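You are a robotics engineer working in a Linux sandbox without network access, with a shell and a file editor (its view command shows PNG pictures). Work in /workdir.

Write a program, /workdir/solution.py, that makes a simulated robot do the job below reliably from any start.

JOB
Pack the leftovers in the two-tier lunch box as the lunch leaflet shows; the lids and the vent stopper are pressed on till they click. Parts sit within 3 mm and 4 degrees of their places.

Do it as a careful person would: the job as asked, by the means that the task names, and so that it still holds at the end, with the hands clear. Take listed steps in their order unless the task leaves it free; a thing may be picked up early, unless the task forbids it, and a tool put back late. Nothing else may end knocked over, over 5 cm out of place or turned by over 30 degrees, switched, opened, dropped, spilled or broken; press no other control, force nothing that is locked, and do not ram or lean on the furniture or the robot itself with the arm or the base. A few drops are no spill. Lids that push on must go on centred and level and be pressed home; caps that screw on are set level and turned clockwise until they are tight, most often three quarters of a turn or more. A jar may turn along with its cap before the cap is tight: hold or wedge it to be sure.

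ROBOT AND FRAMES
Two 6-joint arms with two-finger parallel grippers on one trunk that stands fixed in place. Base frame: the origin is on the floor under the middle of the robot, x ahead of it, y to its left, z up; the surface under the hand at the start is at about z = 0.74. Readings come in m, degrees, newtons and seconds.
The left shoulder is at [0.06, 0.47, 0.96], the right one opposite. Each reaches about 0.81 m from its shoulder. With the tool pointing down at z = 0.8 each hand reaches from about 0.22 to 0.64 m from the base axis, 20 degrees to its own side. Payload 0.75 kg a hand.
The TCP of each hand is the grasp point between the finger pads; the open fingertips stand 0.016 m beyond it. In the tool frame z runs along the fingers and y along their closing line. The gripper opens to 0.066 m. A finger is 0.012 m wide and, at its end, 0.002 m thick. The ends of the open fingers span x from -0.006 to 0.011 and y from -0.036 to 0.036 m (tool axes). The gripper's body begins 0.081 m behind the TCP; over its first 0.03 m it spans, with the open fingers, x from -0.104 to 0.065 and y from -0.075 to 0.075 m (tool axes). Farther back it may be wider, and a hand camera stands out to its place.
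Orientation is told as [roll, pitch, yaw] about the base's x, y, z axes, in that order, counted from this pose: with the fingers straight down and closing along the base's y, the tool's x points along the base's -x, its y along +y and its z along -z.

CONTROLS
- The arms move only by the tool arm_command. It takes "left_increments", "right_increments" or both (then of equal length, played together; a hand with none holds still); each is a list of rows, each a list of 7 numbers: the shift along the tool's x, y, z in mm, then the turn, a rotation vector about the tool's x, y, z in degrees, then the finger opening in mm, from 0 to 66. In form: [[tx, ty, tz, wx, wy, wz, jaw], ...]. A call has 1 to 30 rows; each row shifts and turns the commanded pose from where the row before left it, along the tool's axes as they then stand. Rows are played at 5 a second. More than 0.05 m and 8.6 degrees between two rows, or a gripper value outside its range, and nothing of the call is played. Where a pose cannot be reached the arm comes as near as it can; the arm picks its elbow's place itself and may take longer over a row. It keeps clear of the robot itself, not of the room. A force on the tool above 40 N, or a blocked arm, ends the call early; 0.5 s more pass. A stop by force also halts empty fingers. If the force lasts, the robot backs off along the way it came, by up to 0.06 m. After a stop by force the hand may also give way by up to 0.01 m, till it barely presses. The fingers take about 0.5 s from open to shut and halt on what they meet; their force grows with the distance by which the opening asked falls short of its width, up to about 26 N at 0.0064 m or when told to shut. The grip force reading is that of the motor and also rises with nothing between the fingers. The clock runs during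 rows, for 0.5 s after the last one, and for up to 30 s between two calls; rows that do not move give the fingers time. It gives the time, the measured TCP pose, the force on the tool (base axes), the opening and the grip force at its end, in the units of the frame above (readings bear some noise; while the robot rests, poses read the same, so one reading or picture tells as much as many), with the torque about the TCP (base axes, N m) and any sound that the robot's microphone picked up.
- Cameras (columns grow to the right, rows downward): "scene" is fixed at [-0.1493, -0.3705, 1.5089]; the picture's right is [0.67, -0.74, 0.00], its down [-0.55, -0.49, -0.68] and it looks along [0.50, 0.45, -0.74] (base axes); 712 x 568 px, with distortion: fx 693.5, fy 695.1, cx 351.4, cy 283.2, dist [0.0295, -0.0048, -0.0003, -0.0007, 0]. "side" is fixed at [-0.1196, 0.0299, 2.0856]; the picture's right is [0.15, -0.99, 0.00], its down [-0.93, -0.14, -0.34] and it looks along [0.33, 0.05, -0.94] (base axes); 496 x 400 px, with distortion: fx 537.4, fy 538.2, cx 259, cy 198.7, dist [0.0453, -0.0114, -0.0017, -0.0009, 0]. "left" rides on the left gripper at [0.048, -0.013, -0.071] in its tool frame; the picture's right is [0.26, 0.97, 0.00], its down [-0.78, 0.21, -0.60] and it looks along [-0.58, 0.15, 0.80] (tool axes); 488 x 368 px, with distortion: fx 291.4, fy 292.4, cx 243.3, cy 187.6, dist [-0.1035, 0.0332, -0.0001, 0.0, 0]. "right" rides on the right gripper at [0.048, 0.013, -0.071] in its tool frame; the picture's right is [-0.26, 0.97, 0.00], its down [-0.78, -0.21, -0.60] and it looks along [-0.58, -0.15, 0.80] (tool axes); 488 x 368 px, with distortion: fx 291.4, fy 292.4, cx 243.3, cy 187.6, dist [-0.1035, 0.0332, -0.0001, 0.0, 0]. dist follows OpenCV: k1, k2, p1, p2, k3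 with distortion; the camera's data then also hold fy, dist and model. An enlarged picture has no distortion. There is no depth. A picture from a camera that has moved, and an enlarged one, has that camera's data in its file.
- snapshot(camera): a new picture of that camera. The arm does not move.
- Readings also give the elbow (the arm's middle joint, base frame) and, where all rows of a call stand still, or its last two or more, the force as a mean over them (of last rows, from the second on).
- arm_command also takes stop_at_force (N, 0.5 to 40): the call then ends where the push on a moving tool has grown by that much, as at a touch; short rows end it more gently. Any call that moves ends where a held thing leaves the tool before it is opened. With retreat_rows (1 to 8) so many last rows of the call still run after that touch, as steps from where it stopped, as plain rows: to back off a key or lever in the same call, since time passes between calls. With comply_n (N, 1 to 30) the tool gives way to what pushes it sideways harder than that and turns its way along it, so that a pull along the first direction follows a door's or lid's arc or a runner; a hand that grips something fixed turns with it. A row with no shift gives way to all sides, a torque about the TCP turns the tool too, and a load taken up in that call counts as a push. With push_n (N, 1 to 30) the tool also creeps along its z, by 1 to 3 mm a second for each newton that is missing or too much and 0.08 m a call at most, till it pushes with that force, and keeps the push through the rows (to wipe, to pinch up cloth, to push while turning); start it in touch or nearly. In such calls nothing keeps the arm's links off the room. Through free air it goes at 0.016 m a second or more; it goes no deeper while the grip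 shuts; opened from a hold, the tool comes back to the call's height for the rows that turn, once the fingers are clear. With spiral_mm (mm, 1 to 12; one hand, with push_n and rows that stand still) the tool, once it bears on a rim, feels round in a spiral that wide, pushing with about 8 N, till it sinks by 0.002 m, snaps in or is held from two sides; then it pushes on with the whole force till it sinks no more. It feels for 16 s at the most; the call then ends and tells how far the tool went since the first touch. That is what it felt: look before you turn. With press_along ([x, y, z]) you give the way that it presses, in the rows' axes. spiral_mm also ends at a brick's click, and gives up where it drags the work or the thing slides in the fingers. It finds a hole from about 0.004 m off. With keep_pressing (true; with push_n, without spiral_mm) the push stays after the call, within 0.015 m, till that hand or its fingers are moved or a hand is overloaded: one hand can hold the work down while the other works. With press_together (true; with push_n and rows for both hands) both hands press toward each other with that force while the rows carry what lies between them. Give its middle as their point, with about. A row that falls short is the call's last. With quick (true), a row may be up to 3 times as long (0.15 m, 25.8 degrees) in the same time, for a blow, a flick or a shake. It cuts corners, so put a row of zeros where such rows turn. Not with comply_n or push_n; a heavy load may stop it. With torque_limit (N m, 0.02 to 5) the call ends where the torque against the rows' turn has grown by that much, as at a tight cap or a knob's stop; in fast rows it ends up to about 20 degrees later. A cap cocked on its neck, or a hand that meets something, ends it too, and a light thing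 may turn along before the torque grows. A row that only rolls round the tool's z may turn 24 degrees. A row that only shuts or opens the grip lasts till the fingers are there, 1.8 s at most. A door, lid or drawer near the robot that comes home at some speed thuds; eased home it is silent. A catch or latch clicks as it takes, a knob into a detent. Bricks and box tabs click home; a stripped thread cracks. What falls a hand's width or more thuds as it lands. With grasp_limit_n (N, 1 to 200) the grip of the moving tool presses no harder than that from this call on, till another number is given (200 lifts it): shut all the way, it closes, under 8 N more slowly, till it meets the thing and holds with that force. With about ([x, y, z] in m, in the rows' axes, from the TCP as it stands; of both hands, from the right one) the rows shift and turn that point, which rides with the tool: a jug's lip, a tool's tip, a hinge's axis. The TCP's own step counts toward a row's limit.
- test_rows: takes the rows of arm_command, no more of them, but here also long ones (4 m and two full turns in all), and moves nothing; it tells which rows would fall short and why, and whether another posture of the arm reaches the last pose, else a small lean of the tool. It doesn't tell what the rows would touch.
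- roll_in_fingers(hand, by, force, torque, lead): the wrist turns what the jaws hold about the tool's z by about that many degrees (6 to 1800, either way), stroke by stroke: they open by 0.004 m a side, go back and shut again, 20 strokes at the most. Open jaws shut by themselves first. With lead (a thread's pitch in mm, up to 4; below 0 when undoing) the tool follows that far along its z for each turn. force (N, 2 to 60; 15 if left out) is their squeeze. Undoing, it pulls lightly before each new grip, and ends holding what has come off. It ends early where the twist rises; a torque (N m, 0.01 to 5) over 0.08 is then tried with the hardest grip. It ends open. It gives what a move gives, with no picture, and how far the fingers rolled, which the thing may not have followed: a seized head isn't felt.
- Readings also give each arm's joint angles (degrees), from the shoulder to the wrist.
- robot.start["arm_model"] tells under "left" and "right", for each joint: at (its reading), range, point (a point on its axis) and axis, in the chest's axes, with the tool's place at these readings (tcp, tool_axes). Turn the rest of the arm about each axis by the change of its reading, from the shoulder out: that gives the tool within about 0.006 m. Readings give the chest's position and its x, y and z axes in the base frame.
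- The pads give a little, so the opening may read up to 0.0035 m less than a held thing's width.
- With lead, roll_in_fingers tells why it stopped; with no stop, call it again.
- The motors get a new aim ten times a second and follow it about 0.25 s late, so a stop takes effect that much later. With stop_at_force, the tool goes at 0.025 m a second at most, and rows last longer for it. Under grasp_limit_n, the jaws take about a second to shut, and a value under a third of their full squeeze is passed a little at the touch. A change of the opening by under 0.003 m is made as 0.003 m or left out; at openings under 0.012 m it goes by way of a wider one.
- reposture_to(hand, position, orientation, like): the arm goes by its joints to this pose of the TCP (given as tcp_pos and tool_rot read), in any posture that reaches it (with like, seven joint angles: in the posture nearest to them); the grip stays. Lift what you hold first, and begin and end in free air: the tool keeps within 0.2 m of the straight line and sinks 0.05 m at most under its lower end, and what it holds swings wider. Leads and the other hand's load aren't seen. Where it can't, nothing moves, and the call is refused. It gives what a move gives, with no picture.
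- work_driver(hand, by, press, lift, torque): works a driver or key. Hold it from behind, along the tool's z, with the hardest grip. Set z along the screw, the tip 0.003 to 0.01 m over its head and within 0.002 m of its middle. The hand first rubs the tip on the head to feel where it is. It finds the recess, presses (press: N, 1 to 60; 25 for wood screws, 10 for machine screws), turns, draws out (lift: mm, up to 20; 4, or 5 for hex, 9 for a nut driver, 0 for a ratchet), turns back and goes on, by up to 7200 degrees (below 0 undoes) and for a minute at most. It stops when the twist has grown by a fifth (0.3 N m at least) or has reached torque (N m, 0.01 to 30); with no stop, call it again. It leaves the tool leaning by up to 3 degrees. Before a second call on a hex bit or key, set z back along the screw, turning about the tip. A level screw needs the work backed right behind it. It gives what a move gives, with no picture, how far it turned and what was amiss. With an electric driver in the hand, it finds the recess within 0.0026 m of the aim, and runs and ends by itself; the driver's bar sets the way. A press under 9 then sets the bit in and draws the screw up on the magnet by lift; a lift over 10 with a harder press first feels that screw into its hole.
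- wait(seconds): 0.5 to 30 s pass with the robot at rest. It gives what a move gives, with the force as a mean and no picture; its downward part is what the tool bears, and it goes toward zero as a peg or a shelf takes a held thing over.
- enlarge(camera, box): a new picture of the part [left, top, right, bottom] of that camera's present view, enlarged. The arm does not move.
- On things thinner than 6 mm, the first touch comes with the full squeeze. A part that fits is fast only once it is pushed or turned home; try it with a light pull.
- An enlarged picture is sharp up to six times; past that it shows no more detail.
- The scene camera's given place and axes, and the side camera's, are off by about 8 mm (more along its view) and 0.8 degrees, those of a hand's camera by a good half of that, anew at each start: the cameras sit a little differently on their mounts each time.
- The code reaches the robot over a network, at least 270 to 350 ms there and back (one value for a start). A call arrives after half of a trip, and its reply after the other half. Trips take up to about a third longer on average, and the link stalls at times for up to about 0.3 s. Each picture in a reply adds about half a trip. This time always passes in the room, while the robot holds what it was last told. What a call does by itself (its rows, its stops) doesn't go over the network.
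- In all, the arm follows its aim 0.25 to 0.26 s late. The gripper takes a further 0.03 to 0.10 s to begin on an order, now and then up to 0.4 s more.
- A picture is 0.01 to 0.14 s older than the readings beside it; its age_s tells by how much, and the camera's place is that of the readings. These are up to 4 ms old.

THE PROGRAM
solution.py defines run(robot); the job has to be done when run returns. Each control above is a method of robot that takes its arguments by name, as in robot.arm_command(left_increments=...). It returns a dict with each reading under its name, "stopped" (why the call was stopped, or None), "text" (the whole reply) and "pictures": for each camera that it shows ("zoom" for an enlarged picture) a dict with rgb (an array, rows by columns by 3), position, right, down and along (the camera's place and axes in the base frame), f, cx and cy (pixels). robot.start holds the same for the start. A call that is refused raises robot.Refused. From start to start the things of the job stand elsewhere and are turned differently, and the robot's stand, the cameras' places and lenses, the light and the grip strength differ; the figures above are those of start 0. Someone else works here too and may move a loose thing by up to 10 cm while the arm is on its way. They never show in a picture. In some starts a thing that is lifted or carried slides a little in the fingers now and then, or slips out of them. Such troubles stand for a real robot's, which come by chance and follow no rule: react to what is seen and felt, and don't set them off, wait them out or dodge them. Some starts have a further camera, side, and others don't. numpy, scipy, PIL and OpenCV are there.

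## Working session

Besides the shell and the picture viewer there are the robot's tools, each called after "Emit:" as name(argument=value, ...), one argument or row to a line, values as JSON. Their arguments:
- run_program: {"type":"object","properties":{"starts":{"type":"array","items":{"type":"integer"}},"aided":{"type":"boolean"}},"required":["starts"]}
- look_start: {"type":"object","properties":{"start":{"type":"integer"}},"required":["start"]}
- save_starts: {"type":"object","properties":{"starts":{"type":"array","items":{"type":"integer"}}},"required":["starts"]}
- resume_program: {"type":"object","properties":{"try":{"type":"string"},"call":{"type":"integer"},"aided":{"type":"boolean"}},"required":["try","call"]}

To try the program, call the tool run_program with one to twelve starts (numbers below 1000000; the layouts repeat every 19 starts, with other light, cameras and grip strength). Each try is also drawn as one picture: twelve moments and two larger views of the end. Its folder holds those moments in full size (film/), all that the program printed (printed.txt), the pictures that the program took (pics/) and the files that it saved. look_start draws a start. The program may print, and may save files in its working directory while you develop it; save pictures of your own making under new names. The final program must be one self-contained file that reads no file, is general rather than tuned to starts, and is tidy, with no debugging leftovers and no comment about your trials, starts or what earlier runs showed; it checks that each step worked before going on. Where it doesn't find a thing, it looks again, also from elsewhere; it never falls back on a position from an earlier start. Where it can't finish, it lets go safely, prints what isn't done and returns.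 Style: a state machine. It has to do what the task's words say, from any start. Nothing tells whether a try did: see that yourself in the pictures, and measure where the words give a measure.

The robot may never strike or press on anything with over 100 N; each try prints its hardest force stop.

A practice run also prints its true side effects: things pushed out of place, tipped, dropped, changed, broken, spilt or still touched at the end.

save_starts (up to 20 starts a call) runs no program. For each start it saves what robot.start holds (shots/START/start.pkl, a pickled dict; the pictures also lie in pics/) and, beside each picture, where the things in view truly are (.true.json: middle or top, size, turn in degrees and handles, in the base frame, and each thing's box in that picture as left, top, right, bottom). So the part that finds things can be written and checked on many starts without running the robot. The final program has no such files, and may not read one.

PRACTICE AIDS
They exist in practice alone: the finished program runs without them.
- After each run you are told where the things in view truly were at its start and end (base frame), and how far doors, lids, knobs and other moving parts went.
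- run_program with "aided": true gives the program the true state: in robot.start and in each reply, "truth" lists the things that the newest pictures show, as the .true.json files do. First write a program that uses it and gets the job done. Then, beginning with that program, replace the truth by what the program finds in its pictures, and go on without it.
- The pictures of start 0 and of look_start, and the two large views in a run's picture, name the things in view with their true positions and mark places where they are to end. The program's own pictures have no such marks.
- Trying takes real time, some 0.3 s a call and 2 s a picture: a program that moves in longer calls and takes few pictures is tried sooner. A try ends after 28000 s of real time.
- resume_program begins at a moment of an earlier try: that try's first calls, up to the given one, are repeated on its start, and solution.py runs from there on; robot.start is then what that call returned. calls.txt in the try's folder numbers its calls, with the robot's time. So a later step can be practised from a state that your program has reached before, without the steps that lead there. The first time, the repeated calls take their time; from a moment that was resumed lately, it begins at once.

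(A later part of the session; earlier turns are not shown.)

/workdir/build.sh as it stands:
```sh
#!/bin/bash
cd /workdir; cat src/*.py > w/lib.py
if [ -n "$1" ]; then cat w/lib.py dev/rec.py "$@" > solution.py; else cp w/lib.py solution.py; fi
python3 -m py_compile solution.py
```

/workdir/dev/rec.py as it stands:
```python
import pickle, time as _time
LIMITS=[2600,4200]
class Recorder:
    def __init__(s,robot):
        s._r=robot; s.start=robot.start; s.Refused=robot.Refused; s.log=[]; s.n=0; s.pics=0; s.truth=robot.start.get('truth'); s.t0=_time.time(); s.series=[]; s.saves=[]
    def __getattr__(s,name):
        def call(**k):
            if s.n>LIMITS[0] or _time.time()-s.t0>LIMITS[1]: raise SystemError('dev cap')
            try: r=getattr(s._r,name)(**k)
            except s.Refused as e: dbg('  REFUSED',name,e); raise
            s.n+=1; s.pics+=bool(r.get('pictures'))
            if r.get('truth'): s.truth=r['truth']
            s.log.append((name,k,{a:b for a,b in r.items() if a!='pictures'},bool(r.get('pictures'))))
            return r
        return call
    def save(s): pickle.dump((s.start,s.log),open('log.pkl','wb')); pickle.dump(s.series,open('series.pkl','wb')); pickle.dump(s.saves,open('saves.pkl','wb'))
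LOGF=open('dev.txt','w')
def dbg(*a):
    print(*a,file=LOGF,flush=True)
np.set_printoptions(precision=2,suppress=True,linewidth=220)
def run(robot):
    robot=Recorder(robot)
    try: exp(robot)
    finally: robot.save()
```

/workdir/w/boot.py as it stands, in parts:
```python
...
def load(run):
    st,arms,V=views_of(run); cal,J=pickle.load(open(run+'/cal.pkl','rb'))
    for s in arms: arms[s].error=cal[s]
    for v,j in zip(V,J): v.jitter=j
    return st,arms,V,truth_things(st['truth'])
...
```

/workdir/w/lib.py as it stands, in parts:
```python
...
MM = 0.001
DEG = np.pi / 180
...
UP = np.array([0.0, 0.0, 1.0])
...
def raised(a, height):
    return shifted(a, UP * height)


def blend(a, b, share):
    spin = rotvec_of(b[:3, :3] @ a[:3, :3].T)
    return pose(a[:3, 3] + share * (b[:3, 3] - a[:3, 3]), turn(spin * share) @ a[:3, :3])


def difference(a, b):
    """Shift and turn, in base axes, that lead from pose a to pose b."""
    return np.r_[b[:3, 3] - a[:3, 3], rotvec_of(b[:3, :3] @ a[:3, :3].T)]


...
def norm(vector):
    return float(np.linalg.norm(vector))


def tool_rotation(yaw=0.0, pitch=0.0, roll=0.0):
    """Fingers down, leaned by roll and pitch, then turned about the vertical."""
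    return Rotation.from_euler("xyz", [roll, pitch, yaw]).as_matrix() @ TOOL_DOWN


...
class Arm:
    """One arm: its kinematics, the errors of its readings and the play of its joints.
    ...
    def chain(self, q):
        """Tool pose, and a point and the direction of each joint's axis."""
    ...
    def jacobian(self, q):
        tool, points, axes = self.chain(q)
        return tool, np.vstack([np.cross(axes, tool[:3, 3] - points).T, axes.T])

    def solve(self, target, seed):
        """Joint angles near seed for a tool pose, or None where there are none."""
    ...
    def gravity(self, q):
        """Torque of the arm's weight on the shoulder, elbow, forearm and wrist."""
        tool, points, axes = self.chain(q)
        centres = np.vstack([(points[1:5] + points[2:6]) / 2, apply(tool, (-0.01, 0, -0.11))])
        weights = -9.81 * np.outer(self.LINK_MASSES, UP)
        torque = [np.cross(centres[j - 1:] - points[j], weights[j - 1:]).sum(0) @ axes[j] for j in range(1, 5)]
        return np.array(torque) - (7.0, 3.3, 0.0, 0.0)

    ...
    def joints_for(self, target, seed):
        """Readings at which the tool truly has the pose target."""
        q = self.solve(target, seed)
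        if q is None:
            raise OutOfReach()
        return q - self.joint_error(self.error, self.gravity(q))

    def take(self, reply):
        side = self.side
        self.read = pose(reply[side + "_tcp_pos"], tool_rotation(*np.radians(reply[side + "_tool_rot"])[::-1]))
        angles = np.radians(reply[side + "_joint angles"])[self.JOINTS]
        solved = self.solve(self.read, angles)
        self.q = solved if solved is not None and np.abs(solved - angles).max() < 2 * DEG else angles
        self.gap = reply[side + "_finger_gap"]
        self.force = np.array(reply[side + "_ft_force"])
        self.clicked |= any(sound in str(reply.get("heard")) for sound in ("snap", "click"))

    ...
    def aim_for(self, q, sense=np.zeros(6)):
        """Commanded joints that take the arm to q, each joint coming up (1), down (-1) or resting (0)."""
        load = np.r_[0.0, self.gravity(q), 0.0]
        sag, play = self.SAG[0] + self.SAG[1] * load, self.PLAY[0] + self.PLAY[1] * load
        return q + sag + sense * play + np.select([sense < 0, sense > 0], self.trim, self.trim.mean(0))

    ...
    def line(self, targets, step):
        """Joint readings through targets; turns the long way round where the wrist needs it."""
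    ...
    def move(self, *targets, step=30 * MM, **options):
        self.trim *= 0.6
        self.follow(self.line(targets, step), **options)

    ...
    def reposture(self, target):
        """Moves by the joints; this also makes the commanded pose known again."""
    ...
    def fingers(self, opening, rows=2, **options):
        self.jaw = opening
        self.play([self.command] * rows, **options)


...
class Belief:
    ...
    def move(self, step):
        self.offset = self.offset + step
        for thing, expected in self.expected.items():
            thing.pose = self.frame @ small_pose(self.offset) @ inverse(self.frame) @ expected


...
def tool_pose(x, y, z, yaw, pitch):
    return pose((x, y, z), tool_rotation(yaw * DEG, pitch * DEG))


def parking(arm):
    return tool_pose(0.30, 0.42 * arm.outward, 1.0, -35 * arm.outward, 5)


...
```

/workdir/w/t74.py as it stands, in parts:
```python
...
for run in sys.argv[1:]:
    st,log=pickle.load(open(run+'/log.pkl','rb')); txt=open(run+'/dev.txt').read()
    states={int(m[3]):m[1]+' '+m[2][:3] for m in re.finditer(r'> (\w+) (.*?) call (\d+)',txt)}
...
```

View /workdir/w/m.png

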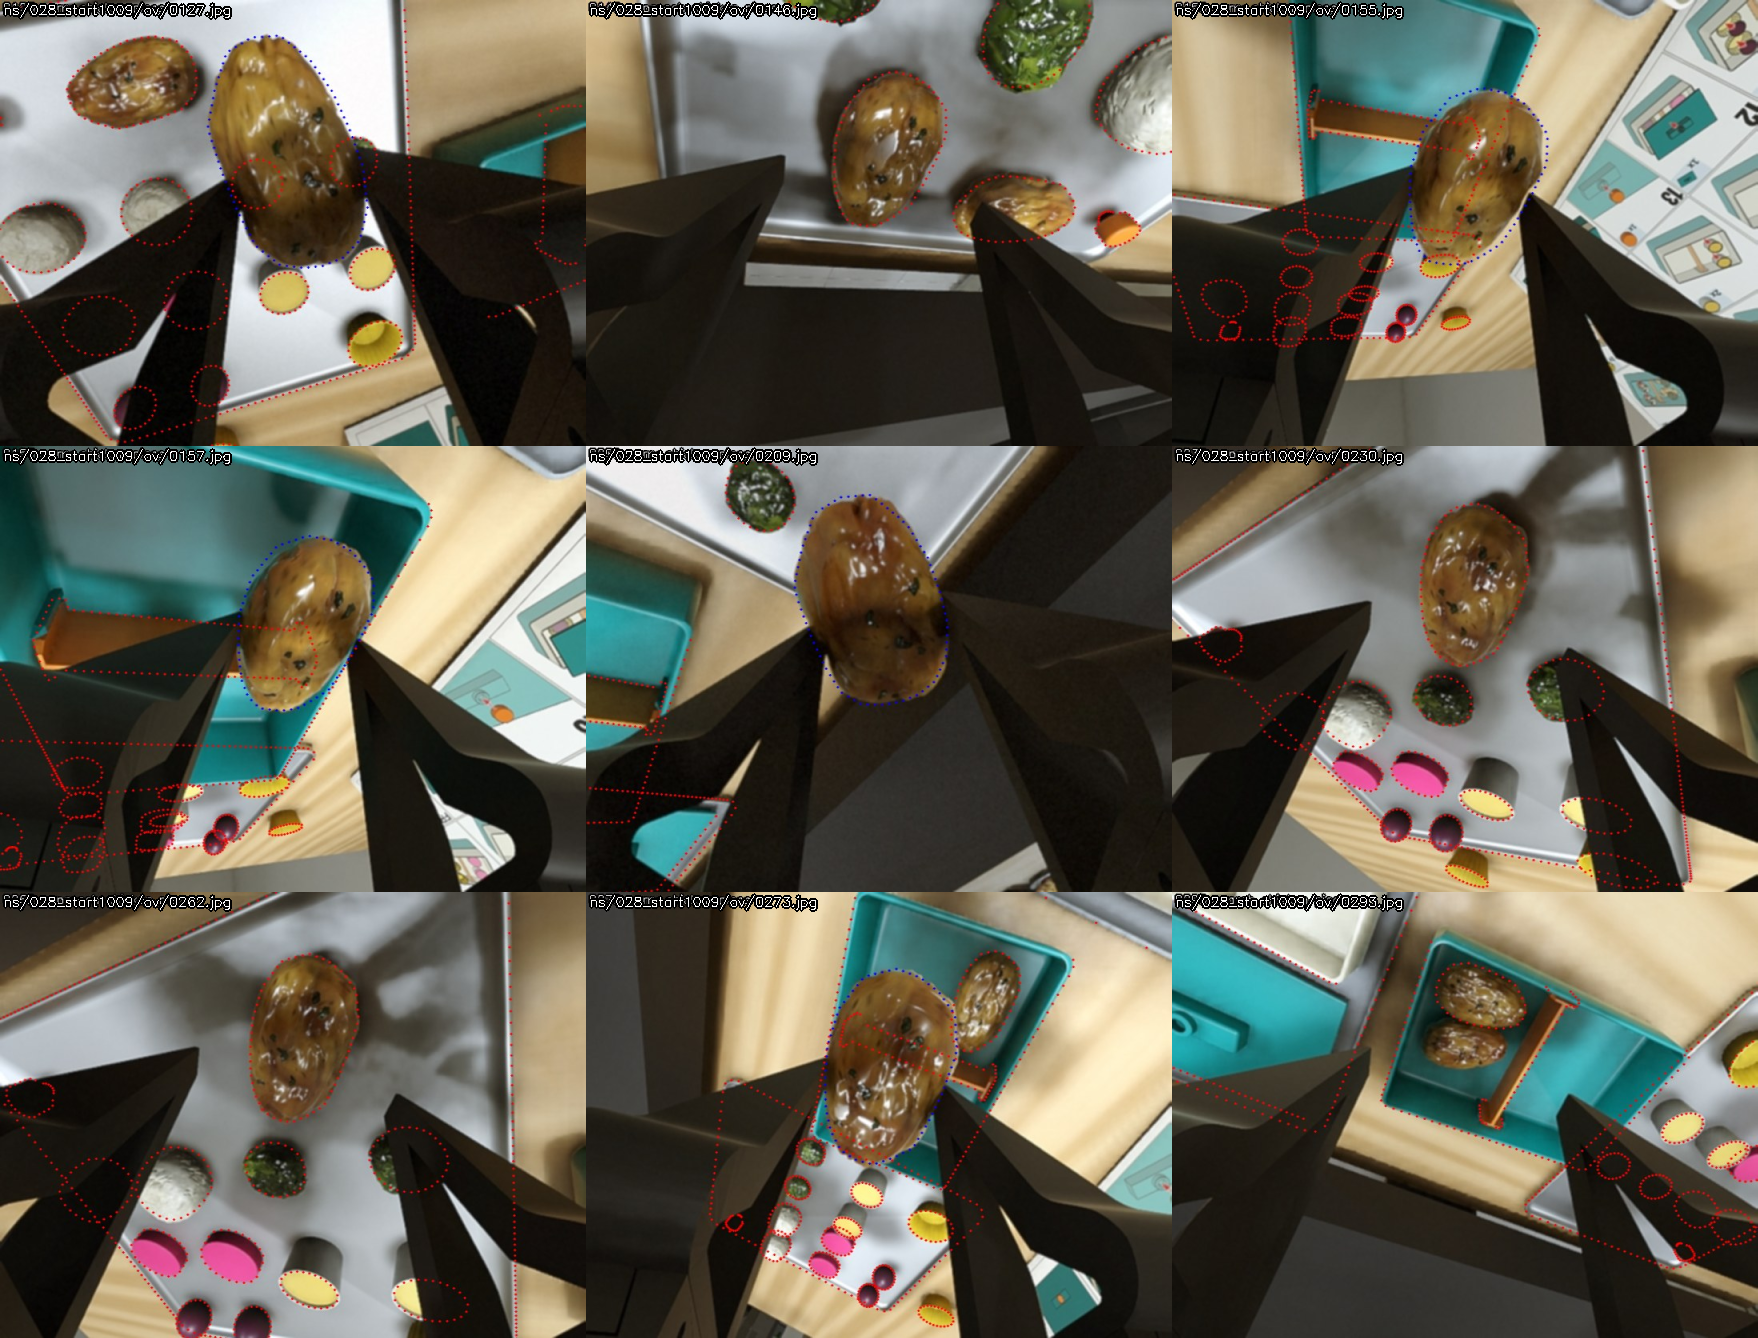

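```bash
cd /workdir; for f in runs/02[1-8]_*/dev.txt; do awk -v f=$f '/^> /{st=$2" "$3" "$4} /  leg /{leg=$0} /STOPPED/{print f, st, substr($0,1,90)}' $f; done | cut -c6-200; cat src/55_scene.py; cat w/t67.py
```

```text
021_start0/dev.txt carry rice ball   STOPPED stopped in row 6 (left hand): the held thing left the tool; the commanded pose i
021_start0/dev.txt carry upper tier   STOPPED stopped in row 5 (left hand): the held thing left the tool; the commanded pose i
022_start15/dev.txt set_down fluted cup   STOPPED stopped in row 5 (right hand): the held thing left the tool; the commanded pose 
023_start5/dev.txt carry rice ball   STOPPED stopped in row 7 (right hand): the held thing left the tool; the commanded pose 
023_start5/dev.txt carry rice ball   STOPPED stopped in row 5 (right hand): the held thing left the tool; the commanded pose 
025_start20/dev.txt grasp chicken piece   STOPPED stopped in row 4 (left hand): the held thing left the tool; the commanded pose i
025_start21/dev.txt grasp chicken piece   STOPPED stopped in row 4 (left hand): the held thing left the tool; the commanded pose i
025_start21/dev.txt grasp chicken piece   STOPPED stopped in row 4 (left hand): the held thing left the tool; the commanded pose i
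025_start21/dev.txt carry chicken piece   STOPPED stopped in row 5 (right hand): the held thing left the tool; the commanded pose 
025_start21/dev.txt carry plum call   STOPPED stopped in row 13 (right hand): the held thing left the tool; the commanded pose
025_start22/dev.txt carry divider call   STOPPED stopped in row 7 (left hand): the force on the tool passed its limit at 41 N (th
025_start22/dev.txt grasp chicken piece   STOPPED stopped in row 4 (left hand): the held thing left the tool; the commanded pose i
025_start22/dev.txt grasp chicken piece   STOPPED stopped in row 3 (left hand): the held thing left the tool; the commanded pose i
025_start23/dev.txt carry chicken piece   STOPPED stopped in row 9 (left hand): the held thing left the tool; the commanded pose i
025_start23/dev.txt grasp chicken piece   STOPPED stopped in row 3 (right hand): the held thing left the tool; the commanded pose 
025_start26/dev.txt carry plum call   STOPPED stopped in row 6 (right hand): the held thing left the tool; the commanded pose 
025_start28/dev.txt grasp chicken piece   STOPPED stopped in row 4 (right hand): the held thing left the tool; the commanded pose 
025_start28/dev.txt grasp chicken piece   STOPPED stopped in row 4 (right hand): the held thing left the tool; the commanded pose 
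025_start28/dev.txt grasp chicken piece   STOPPED stopped in row 4 (right hand): the held thing left the tool; the commanded pose 
028_start1009/dev.txt grasp chicken piece   STOPPED stopped in row 5 (left hand): the held thing left the tool; the commanded pose i
028_start1009/dev.txt carry chicken piece   STOPPED stopped in row 6 (left hand): the held thing left the tool; the commanded pose i


# ---------------------------------------------------------------- the scene

INVENTORY = {POT_LID: 2, PLUM: 2, SPINACH: 2, CUP: 2, CHICKEN: 2, LOWER_TIER: 1, BOX_LID: 1, UPPER_TIER: 1, POT: 2,
             RICE: 2, DIVIDER: 2, STOPPER: 1, TRAY: 1, MAT: 1, LEAFLET: 1}
DISTINCT = (POT_LID, PLUM, SPINACH, CUP, CHICKEN, LOWER_TIER, BOX_LID)
NEAR_EDGE = 0.15
MARGINS = {LEAFLET: 6 * MM}


class Scene:
    """What stands on the table, as far as it has been seen."""

    def __init__(self):
        self.things = [Thing(DECK, np.eye(4))]
        self.missing = [kind for kind, count in INVENTORY.items() for _ in range(count)]

    def all_of(self, *kinds):
        return [thing for thing in self.things if thing.kind in kinds]

    def packed(self):
        return [thing for thing in self.things if thing.packed]

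    def in_the_open(self):
        """The things that no tier or lid covers."""
        level = max((thing.pose[2, 3] for thing in self.packed() if thing.kind in COVERS), default=0.0)
        return [thing for thing in self.things if not thing.packed or thing.pose[2, 3] >= level]

    def add_find(self, thing):
        self.missing.remove(thing.kind)
        self.things.append(thing)

    def move_packed(self, change):
        for thing in self.packed():
            thing.pose = change @ thing.pose

    @contextmanager
    def without(self, things):
        self.things[:] = [thing for thing in self.things if thing not in things]
        try:
            yield
        finally:
            self.things.extend(things)

    def under(self, point, own=None):
        """The topmost tray or tier that has a point over its floor, or None."""
        basins = [thing for thing in self.things if thing.kind.floor and thing is not own
                  and np.all(np.abs(apply(inverse(thing.pose), point)[:2]) < thing.kind.size[:2] / 2)
                  and thing.pose[2, 3] < point[2]]
        return max(basins, key=lambda thing: thing.pose[2, 3], default=None)

    def ground(self, point, own=None):
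        basin = self.under(point, own)
        if basin is None:
            return TABLE_Z
        return basin.kind.floor + (TABLE_Z if basin.kind in FIXTURES else basin.pose[2, 3])

    def set_on_ground(self, thing):
        ground = TABLE_Z if thing.kind in FIXTURES else self.ground(thing.middle, thing)
        thing.pose = raised(thing.pose, ground - thing.points[:, 2].min())

    def borne(self, thing):
        """Whether another thing lies between a thing's middle and the ground."""
        foot = np.r_[thing.middle[:2], self.ground(thing.middle, thing)]
        return self.clearance(np.linspace(foot, thing.middle, 30), [thing]).min() < 0

    def clearance(self, points, ignore=(), limit=12 * MM):
        """Distance from each point to the nearest thing, up to limit."""
        flat = points.reshape(-1, 3)
        room = np.minimum(flat[:, 2] - TABLE_Z + FLOOR_SLACK, limit)
        columns = flat.T.copy()
        for thing in [thing for thing in self.things if thing not in ignore]:
            corners, margin = thing.points, MARGINS.get(thing.kind, 0.0)
            low, high = corners.min(0) - limit - margin, corners.max(0) + limit + margin
            around = np.flatnonzero(np.all((columns > low[:, None]) & (columns < high[:, None]), 0))
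            local = apply(inverse(thing.pose), flat[around])
            for least, most, offsets in thing.kind.solids if len(around) else ():
                near = np.all((local > least - limit - margin) & (local < most + limit + margin), 1)
                distances = (local[near] @ DIRECTIONS.T - offsets).max(1) - margin
                room[around[near]] = np.minimum(room[around[near]], distances)
        return room.reshape(points.shape[:-1])

    def free(self, outlines, own):
        """Which outlines, lying just over the ground, keep well away from the things and from the rims."""
        if not len(outlines):
            return np.zeros(0, bool)
        from_things = self.clearance(outlines + 20 * MM * UP, [own, *self.all_of(TRAY, MAT)], 22 * MM)
        from_small = self.clearance(outlines + 3 * MM * UP, [own, *self.all_of(TRAY, MAT)], 10 * MM)
        from_rims = self.clearance(outlines - MM * UP, [own], 7 * MM)
        return (from_things.min(1) > 21 * MM) & (from_small.min(1) > 9 * MM) & (from_rims.min(1) > 5 * MM)

    def taken(self, thing):
        """Whether a find is only a part of something that is known already."""
        for other in self.things:
            if other.kind.colour == thing.kind.colour:
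                local = apply(inverse(other.pose), thing.middle)
                if np.all(np.abs(local[:2]) < other.kind.size[:2] / 2 + 3 * MM) and abs(local[2]) < 60 * MM:
                    return True
        return False

    def locate(self, kind, views, middle=TABLE_MIDDLE, radius=TABLE_RADIUS, depth=2):
        """Things of a kind that the views show near middle, and that are not known otherwise; the surest first."""
        finds = []
        for rest in kind.rests:
            lying = tilt_of(rest) > 1
            turns = 8 if lying and not kind.period else 2 if kind.period == 2 * np.pi else 1
            wide = int(np.clip(kind.size[0] / (10 * MM), 8, 24))
            covers = self.all_of(*{MAT: (BOX_LID, UPPER_TIER, DIVIDER), LEAFLET: (TRAY, MAT)}.get(kind, ()))
            for where in patches(views, kind, rest, middle, radius, covers, float(kind is MAT))[:6]:
                if where[0, 3] < NEAR_EDGE or self.taken(Thing(kind, where)):
                    continue
                trials = []
                for yaw in np.arange(turns) * 2 * np.pi / turns:
                    centre = apply(where, kind.middle)
                    thing = Thing(kind, pose(centre, turn(UP * yaw)) @ shifted(where, -centre))
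                    quality, seen = fit(thing, views, leeway(wide, depth, 15), (wide, wide // 2, 4, 3))
                    trials.append((quality * min(1.0, 0.5 + seen) * (0.9 if lying else 1.0), thing))
                finds.append(max(trials, key=lambda trial: trial[0]))
        return sorted(finds, key=lambda find: -find[0])

    def take_stock(self, views, kinds, least=0.5):
        """Adds the things of some kinds that are missing and that the views show."""
        for kind in [kind for kind in dict.fromkeys(kinds) if kind in self.missing]:
            for quality, thing in self.locate(kind, views):
                if quality > least and kind in self.missing and not self.taken(thing):
                    self.add_find(thing)
                    self.set_on_ground(thing)

    def register(self, views, reaches):
        """Adjusts the things and the calibration of the arms to all views together."""
        things = [thing for thing in self.things if thing.kind is not DECK]
        for thing in things:
            self.set_on_ground(thing)
        beliefs = [Belief([thing], leeway(15, 0.5 if self.all_of(TRAY, MAT)[1:] else 2, 10)) for thing in things]
        for reach in reaches:
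            sightings = [Sighting(view, thing, reach) for view in views for thing in things]
            sightings = [s for s in sightings if s.seen > 0.25 and len(s.points) > 0.4 * s.visible]
            adjust(sightings, beliefs, {view.arm for view in views}, max(1.0, reach / 3), 2)
import re,glob,collections,sys
import numpy as np
from scipy.spatial.transform import Rotation as R
st=collections.defaultdict(list)
for f in sorted(glob.glob('runs/0[12]*/dev.txt')):
    L=open(f).read().split('\n'); leg=None
    for i,l in enumerate(L):
        if l.startswith('> plan'): kind=l[7:].split(' call')[0]; pi=i
        m=re.match(r'  leg (\w+) (\w+) cost (\S+) pick \[(.*?)\] place \[(.*?)\] \[(.*?)\] open (\d+)',l)
        if m: leg=(kind,[float(x) for x in m[4].split()],m[7],m[2]); short=L[i+1].startswith('> approach') and m[2]=='last'
        if l.startswith('> grasp') and leg and leg[0].startswith(sys.argv[1]):
            j=i+1; txt=''
            while j<len(L) and not L[j].startswith(('> release','> dropped','> search','> plan')): txt+=L[j]; j+=1
            bad=j<len(L) and not L[j].startswith('> release')
            g=re.search(r'gap (\S+)',txt)
            a=leg[1]; 
            st[short,round(abs(a[0])),round(abs(a[1]))].append((bad,f[5:-8],g and g[1]))
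for k in sorted(st): v=st[k]; print(k,len(v),'bad',[x[1:] for x in v if x[0]],'gaps',sorted(float(x[2]) for x in v if x[2])[::max(1,len(v)//6)])
```

```bash
cd /workdir; cat w/t77.py; python3 w/t77.py runs/02[3-8]_* 2>&1 | cut -c1-220
```

```text
import re,sys,numpy as np,collections,pickle
sys.path.insert(0,'/workdir/w')
from lib import *
np.set_printoptions(precision=2,suppress=True,linewidth=200)
D=collections.defaultdict(list)
for run in sys.argv[1:]:
    try: L=open(run+'/dev.txt').read().split('\n'); saves=pickle.load(open(run+'/saves.pkl','rb'))
    except Exception: continue
    leg=None; low=None
    for i,l in enumerate(L):
        m=re.match(r'> (\w+) (.*?) call (\d+)',l)
        if m: n=int(m[3])
        m=re.match(r'  leg (\w+) (\w+) cost (\S+) pick \[(.*?)\] place \[(.*?)\] \[(.*?)\] open (\d+)',l)
        if m: leg=dict(arm=m[1],short=L[i+1].startswith('> approach') and m[2]=='last',ang=np.array(m[6].split(),float),pos=np.array(m[5].split(),float)); low=None
        m=re.match(r'  lower \d+ entry \S+ \((.*?)\|',l)
        if m: low=np.array(m[1].split(),float)
        m=re.match(r'  (RESULT|OFF) (.*?) \[(.*?)\] yaw (\S+)',l)
        if m and leg and m[2][:3] in('chi','spi','ric','clo','flu','sau') and low is not None:
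            sv=min(saves,key=lambda s:abs(s['n']-n)); B=sv['things'][sv['box']][1]
            e=np.array(m[3].split(),float); e[:2]-=np.sign(e[:2])*(51,31); e[2]=0; w=B[:3,:3]@e
            R=tool_rotation(*np.radians(leg['ang'])[::-1]); y=R[:,1]*(1,1,0); y/=norm(y); x=np.cross(y,-UP)
            sh=np.array([60,470*(1 if leg['arm']=='left' else -1),0]); rad=(leg['pos']-sh)*(1,1,0); rad/=norm(rad)
            if norm(e)<6: D[m[2][:3],leg['short']].append((w@x,w@y,low@x,low@y,w@rad,low@rad,w@np.cross(UP,rad),low@np.cross(UP,rad),*leg['ang'][:2]))
            leg=None
for k in sorted(D):
    a=np.array(D[k]); r=a[:,:2]-a[:,2:4]; d=np.linalg.norm(a[:,:2],axis=1)
    print(k,len(a),'off(x,close) mean',a[:,:2].mean(0),'sd',a[:,:2].std(0),'| arm resid sd',a[:,2:4].std(0),'radial mean %.2f sd %.2f'%(a[:,5].mean(),a[:,5].std()),'| off-resid sd',r.std(0),'radial %.2f'%a[:,4].mean(),'P<1.1 %.2f P<1.5 %.2f'%((d<1.1).mean(),(d<1.5).mean()))
pickle.dump(dict(D),open('w/t77.pkl','wb'))
('chi', False) 38 off(x,close) mean [ 0.58 -0.17] sd [1.1  1.22] | arm resid sd [0.63 0.54] radial mean 0.11 sd 0.77 | off-resid sd [1.04 1.21] radial -0.81 P<1.1 0.42 P<1.5 0.53
('chi', True) 29 off(x,close) mean [ 0.05 -1.25] sd [0.71 1.32] | arm resid sd [0.44 0.58] radial mean 0.06 sd 0.55 | off-resid sd [0.62 1.19] radial -0.99 P<1.1 0.28 P<1.5 0.41
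('clo', False) 38 off(x,close) mean [ 0.83 -0.12] sd [1.11 0.91] | arm resid sd [0.76 0.54] radial mean 0.13 sd 0.81 | off-resid sd [1.21 0.88] radial -0.81 P<1.1 0.34 P<1.5 0.55
('clo', True) 7 off(x,close) mean [1.04 0.52] sd [1.47 0.59] | arm resid sd [1.24 0.4 ] radial mean -0.80 sd 1.21 | off-resid sd [0.45 0.33] radial -0.91 P<1.1 0.14 P<1.5 0.29
('flu', False) 40 off(x,close) mean [-0.15 -0.09] sd [1.1  1.03] | arm resid sd [0.6  0.61] radial mean -0.10 sd 0.73 | off-resid sd [0.9  0.89] radial -0.03 P<1.1 0.35 P<1.5 0.70
('flu', True) 36 off(x,close) mean [0.45 1.3 ] sd [1.2  1.43] | arm resid sd [0.53 0.56] radial mean -0.28 sd 0.56 | off-resid sd [1.01 1.19] radial -1.32 P<1.1 0.33 P<1.5 0.39
('ric', False) 32 off(x,close) mean [0.24 0.37] sd [1.01 1.04] | arm resid sd [0.83 0.53] radial mean 0.03 sd 0.85 | off-resid sd [0.6  0.86] radial -0.49 P<1.1 0.47 P<1.5 0.66
('ric', True) 11 off(x,close) mean [ 0.09 -0.11] sd [0.84 0.87] | arm resid sd [0.95 0.36] radial mean -0.21 sd 0.89 | off-resid sd [0.44 0.85] radial -0.18 P<1.1 0.45 P<1.5 0.73
('sau', False) 34 off(x,close) mean [0.45 0.1 ] sd [1.12 0.72] | arm resid sd [0.81 0.47] radial mean -0.21 sd 0.82 | off-resid sd [0.62 0.5 ] radial -0.50 P<1.1 0.41 P<1.5 0.68
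('sau', True) 9 off(x,close) mean [0.23 0.86] sd [0.76 0.84] | arm resid sd [0.63 0.7 ] radial mean -0.32 sd 0.79 | off-resid sd [0.36 0.57] radial -0.62 P<1.1 0.56 P<1.5 0.67
('spi', False) 45 off(x,close) mean [-0.23 -0.53] sd [1.11 1.2 ] | arm resid sd [0.67 0.68] radial mean 0.15 sd 0.82 | off-resid sd [0.89 0.89] radial -0.35 P<1.1 0.38 P<1.5 0.51
('spi', True) 2 off(x,close) mean [0.6  0.11] sd [0.53 0.32] | arm resid sd [0.18 0.03] radial mean -0.60 sd 0.18 | off-resid sd [0.35 0.29] radial -0.60 P<1.1 0.50 P<1.5 1.00
```

```bash
cd /workdir; cat > w/t78.py <<'E'
import re,sys,numpy as np,collections,pickle
sys.path.insert(0,'/workdir/w')
from lib import *
np.set_printoptions(precision=2,suppress=True,linewidth=200)
rows=[]
for run in sys.argv[1:]:
    try: L=open(run+'/dev.txt').read().split('\n'); saves=pickle.load(open(run+'/saves.pkl','rb')); log=pickle.load(open(run+'/log.pkl','rb'))[1]
    except Exception: continue
    leg=None; low=None
    for i,l in enumerate(L):
        m=re.match(r'> (\w+) (.*?) call (\d+)',l)
        if m: n=int(m[3]); state=m[1]
        m=re.match(r'  leg (\w+) (\w+) cost (\S+) pick \[(.*?)\] place \[(.*?)\] \[(.*?)\] open (\d+)',l)
        if m: leg=dict(arm=m[1],short=L[i+1].startswith('> approach') and m[2]=='last',ang=np.array(m[6].split(),float),pos=np.array(m[5].split(),float),load=np.zeros(6)); low=None
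        m=re.match(r'  load q(\S+) seen\S+ \((.*?)\)',l)
        if m and leg: leg['load']=np.array(m[2].replace('|',' ').split(),float)
        m=re.match(r'  lower (\d+) entry (\S+) \((.*?)\|',l)
        if m: low=np.array(m[3].split(),float); nl=int(m[1]); entry=float(m[2])
        m=re.match(r'  (RESULT|OFF) (.*?) \[(.*?)\] yaw (\S+)',l)
        if m and leg and m[2][:3] in('chi','spi','ric','clo','flu','sau') and low is not None:
            sv=min(saves,key=lambda s:abs(s['n']-n)); B=sv['things'][sv['box']][1]
            e=np.array(m[3].split(),float); e[:2]-=np.sign(e[:2])*(51,31); e[2]=0; w=B[:3,:3]@e
            R=tool_rotation(*np.radians(leg['ang'])[::-1]); y=R[:,1]*(1,1,0); y/=norm(y); x=np.cross(y,-UP)
            sh=np.array([60,470*(1 if leg['arm']=='left' else -1),0]); rad=(leg['pos']-sh)*(1,1,0); dist=norm(rad); rad/=dist
            P=[np.array(log[k][2][leg['arm']+'_tcp_pos'])*1e3 for k in (nl-1,nl,nl+1)]
            if norm(e)<6: rows.append(dict(run=run,kind=m[2][:3],short=leg['short'],arm=leg['arm'],w=w,low=low,x=x,y=y,rad=rad,dist=dist,ang=leg['ang'],load=leg['load'],entry=entry,opened=P[1]-P[0],z=R[:,2],n=nl))
            leg=None
pickle.dump(rows,open('w/t78.pkl','wb'))
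def show(name,S):
    if len(S)<5: return
    r=np.array([(s['w']-s['low'])[:2] for s in S])
    A=np.array([[s['rad'][:2],np.cross(UP,s['rad'])[:2],s['x'][:2],s['y'][:2],s['z'][:2],s['opened'][:2],s['x'][:2]*s['load'][0],s['y'][:2]*s['load'][1],s['x'][:2]*s['load'][2],s['low'][:2]] for s in S]).transpose(0,2,1).reshape(-1,10)
    c=np.linalg.solve(A.T@A+1.0*np.eye(10),A.T@r.ravel()); res=r.ravel()-A@c
    print(name,len(S),'rms %.2f -> %.2f'%(np.sqrt((r**2).mean()),res.std()),'rad,tan,x,y,z,opened,lx,ly,lz,low',c)
    return res.reshape(-1,2)
for short in (False,True):
    for arm in ('left','right'):
        S=[s for s in rows if s['short']==short and s['arm']==arm]; res=show('%s %s'%(short,arm),S)
        if res is not None:
            g=collections.defaultdict(list)
            for s,r in zip(S,res): g[s['run']].append(r)
            print('   within-run sd %.2f'%np.sqrt(sum(((np.array(v)-np.mean(v,0))**2).sum() for v in g.values())/sum(2*(len(v)-1) for v in g.values())))
    for k in ('chi','spi','ric','sau','clo','flu'): show('   %s'%k,[s for s in rows if s['short']==short and s['kind']==k])
o=np.array([(s['opened']@s['rad'],s['opened']@np.cross(UP,s['rad']),s['opened'][2]) for s in rows]); print(o.mean(0),o.std(0))
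E
python3 w/t78.py runs/02[3-8]_*
```

```text
False left 170 rms 0.98 -> 0.80 rad,tan,x,y,z,opened,lx,ly,lz,low [-0.72 -0.15 -0.27 -0.04 -1.28  0.38 -0.32 -0.56  0.22 -0.02]
   within-run sd 0.71
False right 57 rms 1.04 -> 0.84 rad,tan,x,y,z,opened,lx,ly,lz,low [-0.42 -0.34 -0.43  0.05 -0.3   0.11 -0.36  0.11  0.32 -0.28]
   within-run sd 0.83
   chi 38 rms 1.19 -> 0.62 rad,tan,x,y,z,opened,lx,ly,lz,low [-0.9  -0.09 -0.24  0.04 -1.59  0.5  -0.61 -0.6   0.26  0.01]
   spi 45 rms 1.00 -> 0.77 rad,tan,x,y,z,opened,lx,ly,lz,low [-0.45 -0.07 -0.23 -0.3  -0.08  0.08 -0.12  0.81  0.33  0.08]
   ric 32 rms 0.78 -> 0.59 rad,tan,x,y,z,opened,lx,ly,lz,low [-0.66 -0.49 -0.45  0.26 -0.29  0.18 -0.13 -0.87  0.08  0.07]
   sau 34 rms 0.61 -> 0.47 rad,tan,x,y,z,opened,lx,ly,lz,low [-0.29 -0.45  0.01  0.32 -0.14  0.16 -0.29 -0.28  0.24  0.05]
   clo 38 rms 1.26 -> 0.92 rad,tan,x,y,z,opened,lx,ly,lz,low [-0.87  0.01  0.16 -0.22 -0.12  0.2   0.24 -0.83 -0.05 -0.58]
   flu 40 rms 0.91 -> 0.82 rad,tan,x,y,z,opened,lx,ly,lz,low [-0.24 -0.21 -0.36 -0.01  0.63  0.36 -0.19 -0.31  0.1  -0.01]
True left 83 rms 1.20 -> 0.95 rad,tan,x,y,z,opened,lx,ly,lz,low [-1.2  -0.32 -0.6   0.28 -0.97  0.4   0.    0.    0.    0.02]
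   within-run sd 0.78
True right 11 rms 0.88 -> 0.51 rad,tan,x,y,z,opened,lx,ly,lz,low [-0.49  0.41 -0.82 -0.76  0.65  0.37  0.    0.    0.   -0.04]
   within-run sd 0.52
   chi 29 rms 1.31 -> 0.84 rad,tan,x,y,z,opened,lx,ly,lz,low [-0.66 -0.25 -0.18 -0.56 -1.29 -0.26  0.    0.    0.   -0.13]
   ric 11 rms 0.74 -> 0.61 rad,tan,x,y,z,opened,lx,ly,lz,low [-0.28 -0.17 -0.37 -0.22  0.2   0.29  0.    0.    0.   -0.19]
   sau 9 rms 0.66 -> 0.47 rad,tan,x,y,z,opened,lx,ly,lz,low [ 0.    0.17  0.17  0.44 -0.12  0.17  0.    0.    0.    0.  ]
   clo 7 rms 0.42 -> 0.32 rad,tan,x,y,z,opened,lx,ly,lz,low [ 0.06  0.22  0.07 -0.15 -0.04  0.23  0.    0.    0.    0.14]
   flu 36 rms 1.37 -> 0.94 rad,tan,x,y,z,opened,lx,ly,lz,low [-0.83 -0.42 -0.41  0.84  1.54  0.46  0.    0.    0.    0.34]
[0.03 0.02 0.09] [0.37 0.34 0.35]
```

```bash
cd /workdir; cat > w/t79.py <<'E'
import pickle,numpy as np,collections
np.set_printoptions(precision=2,suppress=True,linewidth=200)
rows=pickle.load(open('w/t78.pkl','rb'))
for short in (False,True):
  for kinds in (('chi',),('spi',),('ric',),('sau',),('clo',),('flu',),('chi','spi','ric','sau','clo','flu')):
    S=[s for s in rows if s['short']==short and s['kind'] in kinds]
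    if len(S)<6: continue
    out=[]
    for ax in 'xy':
        r=np.array([(s['w']-s['low'])@s[ax] for s in S])
        A=np.array([[s['rad']@s[ax],1,s['z']@s[ax],s['opened']@s[ax]] for s in S])
        c=np.linalg.solve(A.T@A+np.diag([.3,.3,.1,.3]),A.T@r); out.append('%s: rad,const,lean,opened %s sd %.2f (rad spread %.2f mean %.2f)'%(ax,c,(r-A@c).std(),A[:,0].std(),A[:,0].mean()))
    print(short,kinds[0] if len(kinds)==1 else 'all',len(S),*out,sep=' | ')
E
python3 w/t79.py
```

```text
False | chi | 38 | x: rad,const,lean,opened [-0.86 -0.07 -2.77  0.4 ] sd 0.81 (rad spread 0.49 mean -0.40) | y: rad,const,lean,opened [-0.55 -0.09 -2.89  0.11] sd 0.72 (rad spread 0.70 mean 0.33)
False | spi | 45 | x: rad,const,lean,opened [-0.77 -0.56 -0.33  0.14] sd 0.86 (rad spread 0.23 mean -0.65) | y: rad,const,lean,opened [-0.46 -0.34 -1.46 -0.19] sd 0.84 (rad spread 0.37 mean 0.62)
False | ric | 32 | x: rad,const,lean,opened [-0.94 -0.48 -0.44 -0.47] sd 0.53 (rad spread 0.12 mean -0.73) | y: rad,const,lean,opened [-0.7  -0.03  0.8   0.43] sd 0.74 (rad spread 0.52 mean -0.44)
False | sau | 34 | x: rad,const,lean,opened [ 0.47  0.61 -1.25 -0.06] sd 0.58 (rad spread 0.28 mean -0.86) | y: rad,const,lean,opened [-0.64 -0.23 -0.    0.17] sd 0.46 (rad spread 0.23 mean -0.36)
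False | clo | 38 | x: rad,const,lean,opened [-0.36  0.54 -0.44  0.67] sd 1.19 (rad spread 0.07 mean -0.94) | y: rad,const,lean,opened [-0.89 -0.4  -0.    0.88] sd 0.80 (rad spread 0.26 mean -0.20)
False | flu | 40 | x: rad,const,lean,opened [-0.85 -0.52  1.96  0.92] sd 0.73 (rad spread 0.38 mean -0.60) | y: rad,const,lean,opened [-0.1  -0.12  0.    0.16] sd 0.88 (rad spread 0.65 mean -0.24)
False | all | 227 | x: rad,const,lean,opened [-0.82 -0.29  0.    0.24] sd 0.95 (rad spread 0.35 mean -0.69) | y: rad,const,lean,opened [-0.52 -0.2  -2.68  0.28] sd 0.79 (rad spread 0.63 mean -0.01)
True | chi | 29 | x: rad,const,lean,opened [-0.99 -0.55 -0.44  0.02] sd 0.59 (rad spread 0.12 mean -0.65) | y: rad,const,lean,opened [-0.45 -0.87 -1.85 -0.59] sd 1.01 (rad spread 0.32 mean 0.68)
True | ric | 11 | x: rad,const,lean,opened [ 0.38  0.16 -0.2  -0.09] sd 0.42 (rad spread 0.14 mean -0.76) | y: rad,const,lean,opened [-0.53 -0.39  1.01  0.59] sd 0.70 (rad spread 0.60 mean -0.19)
True | sau | 9 | x: rad,const,lean,opened [ 0.05  0.2  -0.7   0.26] sd 0.33 (rad spread 0.10 mean -0.87) | y: rad,const,lean,opened [0.26 0.73 0.   0.15] sd 0.55 (rad spread 0.18 mean -0.44)
True | clo | 7 | x: rad,const,lean,opened [-0.13  0.07 -0.92  0.42] sd 0.35 (rad spread 0.01 mean -0.98) | y: rad,const,lean,opened [ 0.57  0.13 -0.   -0.25] sd 0.26 (rad spread 0.19 mean 0.04)
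True | flu | 36 | x: rad,const,lean,opened [-0.76 -0.07  2.85 -0.01] sd 0.92 (rad spread 0.28 mean -0.62) | y: rad,const,lean,opened [-1.24  0.47 -0.    0.75] sd 0.98 (rad spread 0.50 mean -0.54)
True | all | 94 | x: rad,const,lean,opened [0.19 0.28 1.02 0.04] sd 0.75 (rad spread 0.23 mean -0.70) | y: rad,const,lean,opened [-1.4   0.02 -1.18  0.46] sd 1.02 (rad spread 0.67 mean -0.06)
```

```bash
cd /workdir; cat > w/t80.py <<'E'
import sys,pickle,numpy as np
sys.path.insert(0,'/workdir/w')
from lib import *
np.set_printoptions(precision=2,suppress=True,linewidth=200)
class R: pass
r=R(); r.start=pickle.load(open('runs/028_start1009/log.pkl','rb'))[0]
a=Arm(r,'left')
for p in [(0.38,0.135,0.77),(0.33,0.03,0.77),(0.45,0.05,0.80),(0.33,0.2,0.80),(0.3,0.3,0.8)]:
    T=tool_pose(*p,-80,0); q=a.solve(T,a.q); q1=a.solve(raised(T,0.009),q)
    rad=(T[:3,3]-a.shoulder)*(1,1,0); d=norm(rad); rad/=d
    play=a.PLAY[0]+a.PLAY[1]*np.r_[0,a.gravity(q),0]; s=np.sign(q1-q)*(np.abs(q1-q)*a.LEVERS>.15e-3)
    out=[]
    for stick in (0,.15):
      for u in np.linspace(0,1,11):
        c=u*(q1-q+s*play); qq=q+np.sign(c)*np.maximum(np.abs(c)-play,0)*(np.abs(c)>play*(1+stick))
        dd=(a.chain(qq)[0]-T)[:3,3]*1e3; out.append((dd@rad,dd[2]))
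    o=np.array(out); print(p,'dist %.2f'%d,'dq',(q1-q)/DEG,'play',play/DEG); print('  rad',o[:11,0],o[11:,0].min(),o[11:,0].max()); print('  z  ',o[:11,1])
E
python3 w/t80.py
```

```text
(0.38, 0.135, 0.77) dist 0.46 dq [ 0.   -1.07 -0.08  0.    1.15 -0.  ] play [0.12 1.11 0.43 0.16 0.27 0.16]
  rad [-0.   -0.   -0.05 -0.55 -1.04 -1.54 -1.38 -1.17 -0.95 -0.54 -0.  ] -1.5397342594962047 -2.4483831263721207e-07
  z   [-0.   -0.    0.    0.    0.    0.01  1.6   3.37  5.13  7.02  9.  ]
(0.33, 0.03, 0.77) dist 0.52 dq [ 0.   -0.95 -0.09  0.    1.04 -0.  ] play [0.12 1.19 0.44 0.16 0.27 0.16]
  rad [-0.   -0.   -0.   -0.43 -0.89 -1.35 -1.49 -1.24 -1.01 -0.55 -0.  ] -1.8073791676382984 -1.6160931258083466e-05
  z   [0.   0.   0.   0.   0.   0.   0.87 2.8  4.73 6.83 9.  ]
(0.45, 0.05, 0.8) dist 0.57 dq [ 0.   -0.69 -0.42  0.    1.1  -0.  ] play [0.12 1.27 0.47 0.16 0.27 0.16]
  rad [-0.   -0.   -0.02 -0.5  -0.98 -1.45 -1.63 -1.4  -0.93 -0.46 -0.  ] -1.9336502912468818 -4.337063579866118e-05
  z   [-0.   -0.   -0.    0.    0.    0.01  0.33  1.79  4.19  6.59  9.  ]
(0.33, 0.2, 0.8) dist 0.38 dq [ 0.   -1.21 -0.25  0.    1.46 -0.  ] play [0.12 0.99 0.41 0.16 0.27 0.16]
  rad [-0.   -0.   -0.27 -0.87 -1.47 -1.77 -1.77 -1.38 -0.91 -0.45 -0.  ] -2.078239065934025 -4.3655698571171367e-07
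  z   [0.   0.   0.   0.   0.01 0.75 2.21 3.87 5.58 7.29 9.  ]
(0.3, 0.3, 0.8) dist 0.29 dq [ 0.   -1.57 -0.29  0.    1.87 -0.  ] play [0.12 0.86 0.39 0.16 0.27 0.16]
  rad [-0.   -0.   -0.55 -1.29 -1.71 -1.79 -1.71 -1.27 -0.84 -0.42 -0.  ] -2.037180853587244 -3.7433190111821814e-06
  z   [-0.   -0.    0.    0.    0.6   1.85  3.15  4.61  6.07  7.53  9.  ]
```

```bash
cd /workdir
cat > dev/x_settle.py <<'E'
def follow2(self, path, still=0.15*MM, pre=0.0):
    before, aims = self.q, []
    sense = np.zeros(6)
    for q in path:
        moving = np.abs(q - before) * self.LEVERS > still
        sense = np.where(moving, np.sign(q - before), sense)
        if not aims and pre: aims.append(self.aim_for(self.q, sense*pre))
        before = np.where(moving, q, before)
        aims.append(self.aim_for(q, sense))
    aims += [aims[-1], aims[-1], self.aim_for(path[-1])]
    commands, last = [], self.command
    for aim in aims:
        command = self.chain(aim)[0]
        gap = difference(last, command)
        parts = int(max(norm(gap[:3]) / 0.048, norm(gap[3:]) / (8.3 * DEG))) + 1
        commands += [blend(last, command, (i + 1) / parts) for i in range(parts)]
        last = command
    q0=self.q
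    self.play(commands)
    led = np.array([sense < 0, sense > 0])
    self.trim = np.clip(self.trim + 0.4 * led * (path[-1] - self.q), -0.35 * DEG, 0.35 * DEG)
    return q0,path[-1],self.q,sense
def exp(robot):
    rng=np.random.default_rng(int(robot.start['left_tcp_pos'][0]*1e4)); out=[]
    arms=[Arm(robot,'right'),Arm(robot,'left')]
    for a in arms: a.reposture(raised(parking(a),0.1))
    a=arms[1]
    modes=[('all',0.0),('all',0.9),([3,4],0.0),([3,4],0.9),([0,4],0.9)]
    for i in range(60):
        joints,pre=modes[i%5]
        T=tool_pose(rng.uniform(.3,.44),rng.uniform(0.0,.16),.865,rng.uniform(-110,-60),rng.uniform(-10,10))
        try:
            a.move(raised(T,.03)); a.trim*=.6
            follow2(a,a.line([raised(T,.01)],6*MM),pre=pre); a.trim*=.6
            rec=[follow2(a,a.line([T],6*MM),pre=pre)]
        except OutOfReach: continue
        miss=[difference(a.tool,T)]
        goal=a.joints_for(T,a.q)
        for k in range(4):
            if joints!='all':
                goal=a.q.copy(); goal[joints]+=np.linalg.solve(a.jacobian(a.q)[1][:2][:,joints],miss[-1][:2])
            rec.append(follow2(a,[goal],0.25*MM,pre)); miss.append(difference(a.tool,T))
        a.fingers(a.jaw,2); miss.append(difference(a.tool,T))
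        out.append((i%5,T,rec,np.array(miss)))
    pickle.dump(out,open('settle.pkl','wb'))
    raise SystemError('dev end')
E
./build.sh dev/x_settle.py
```

```text
(no output)
```

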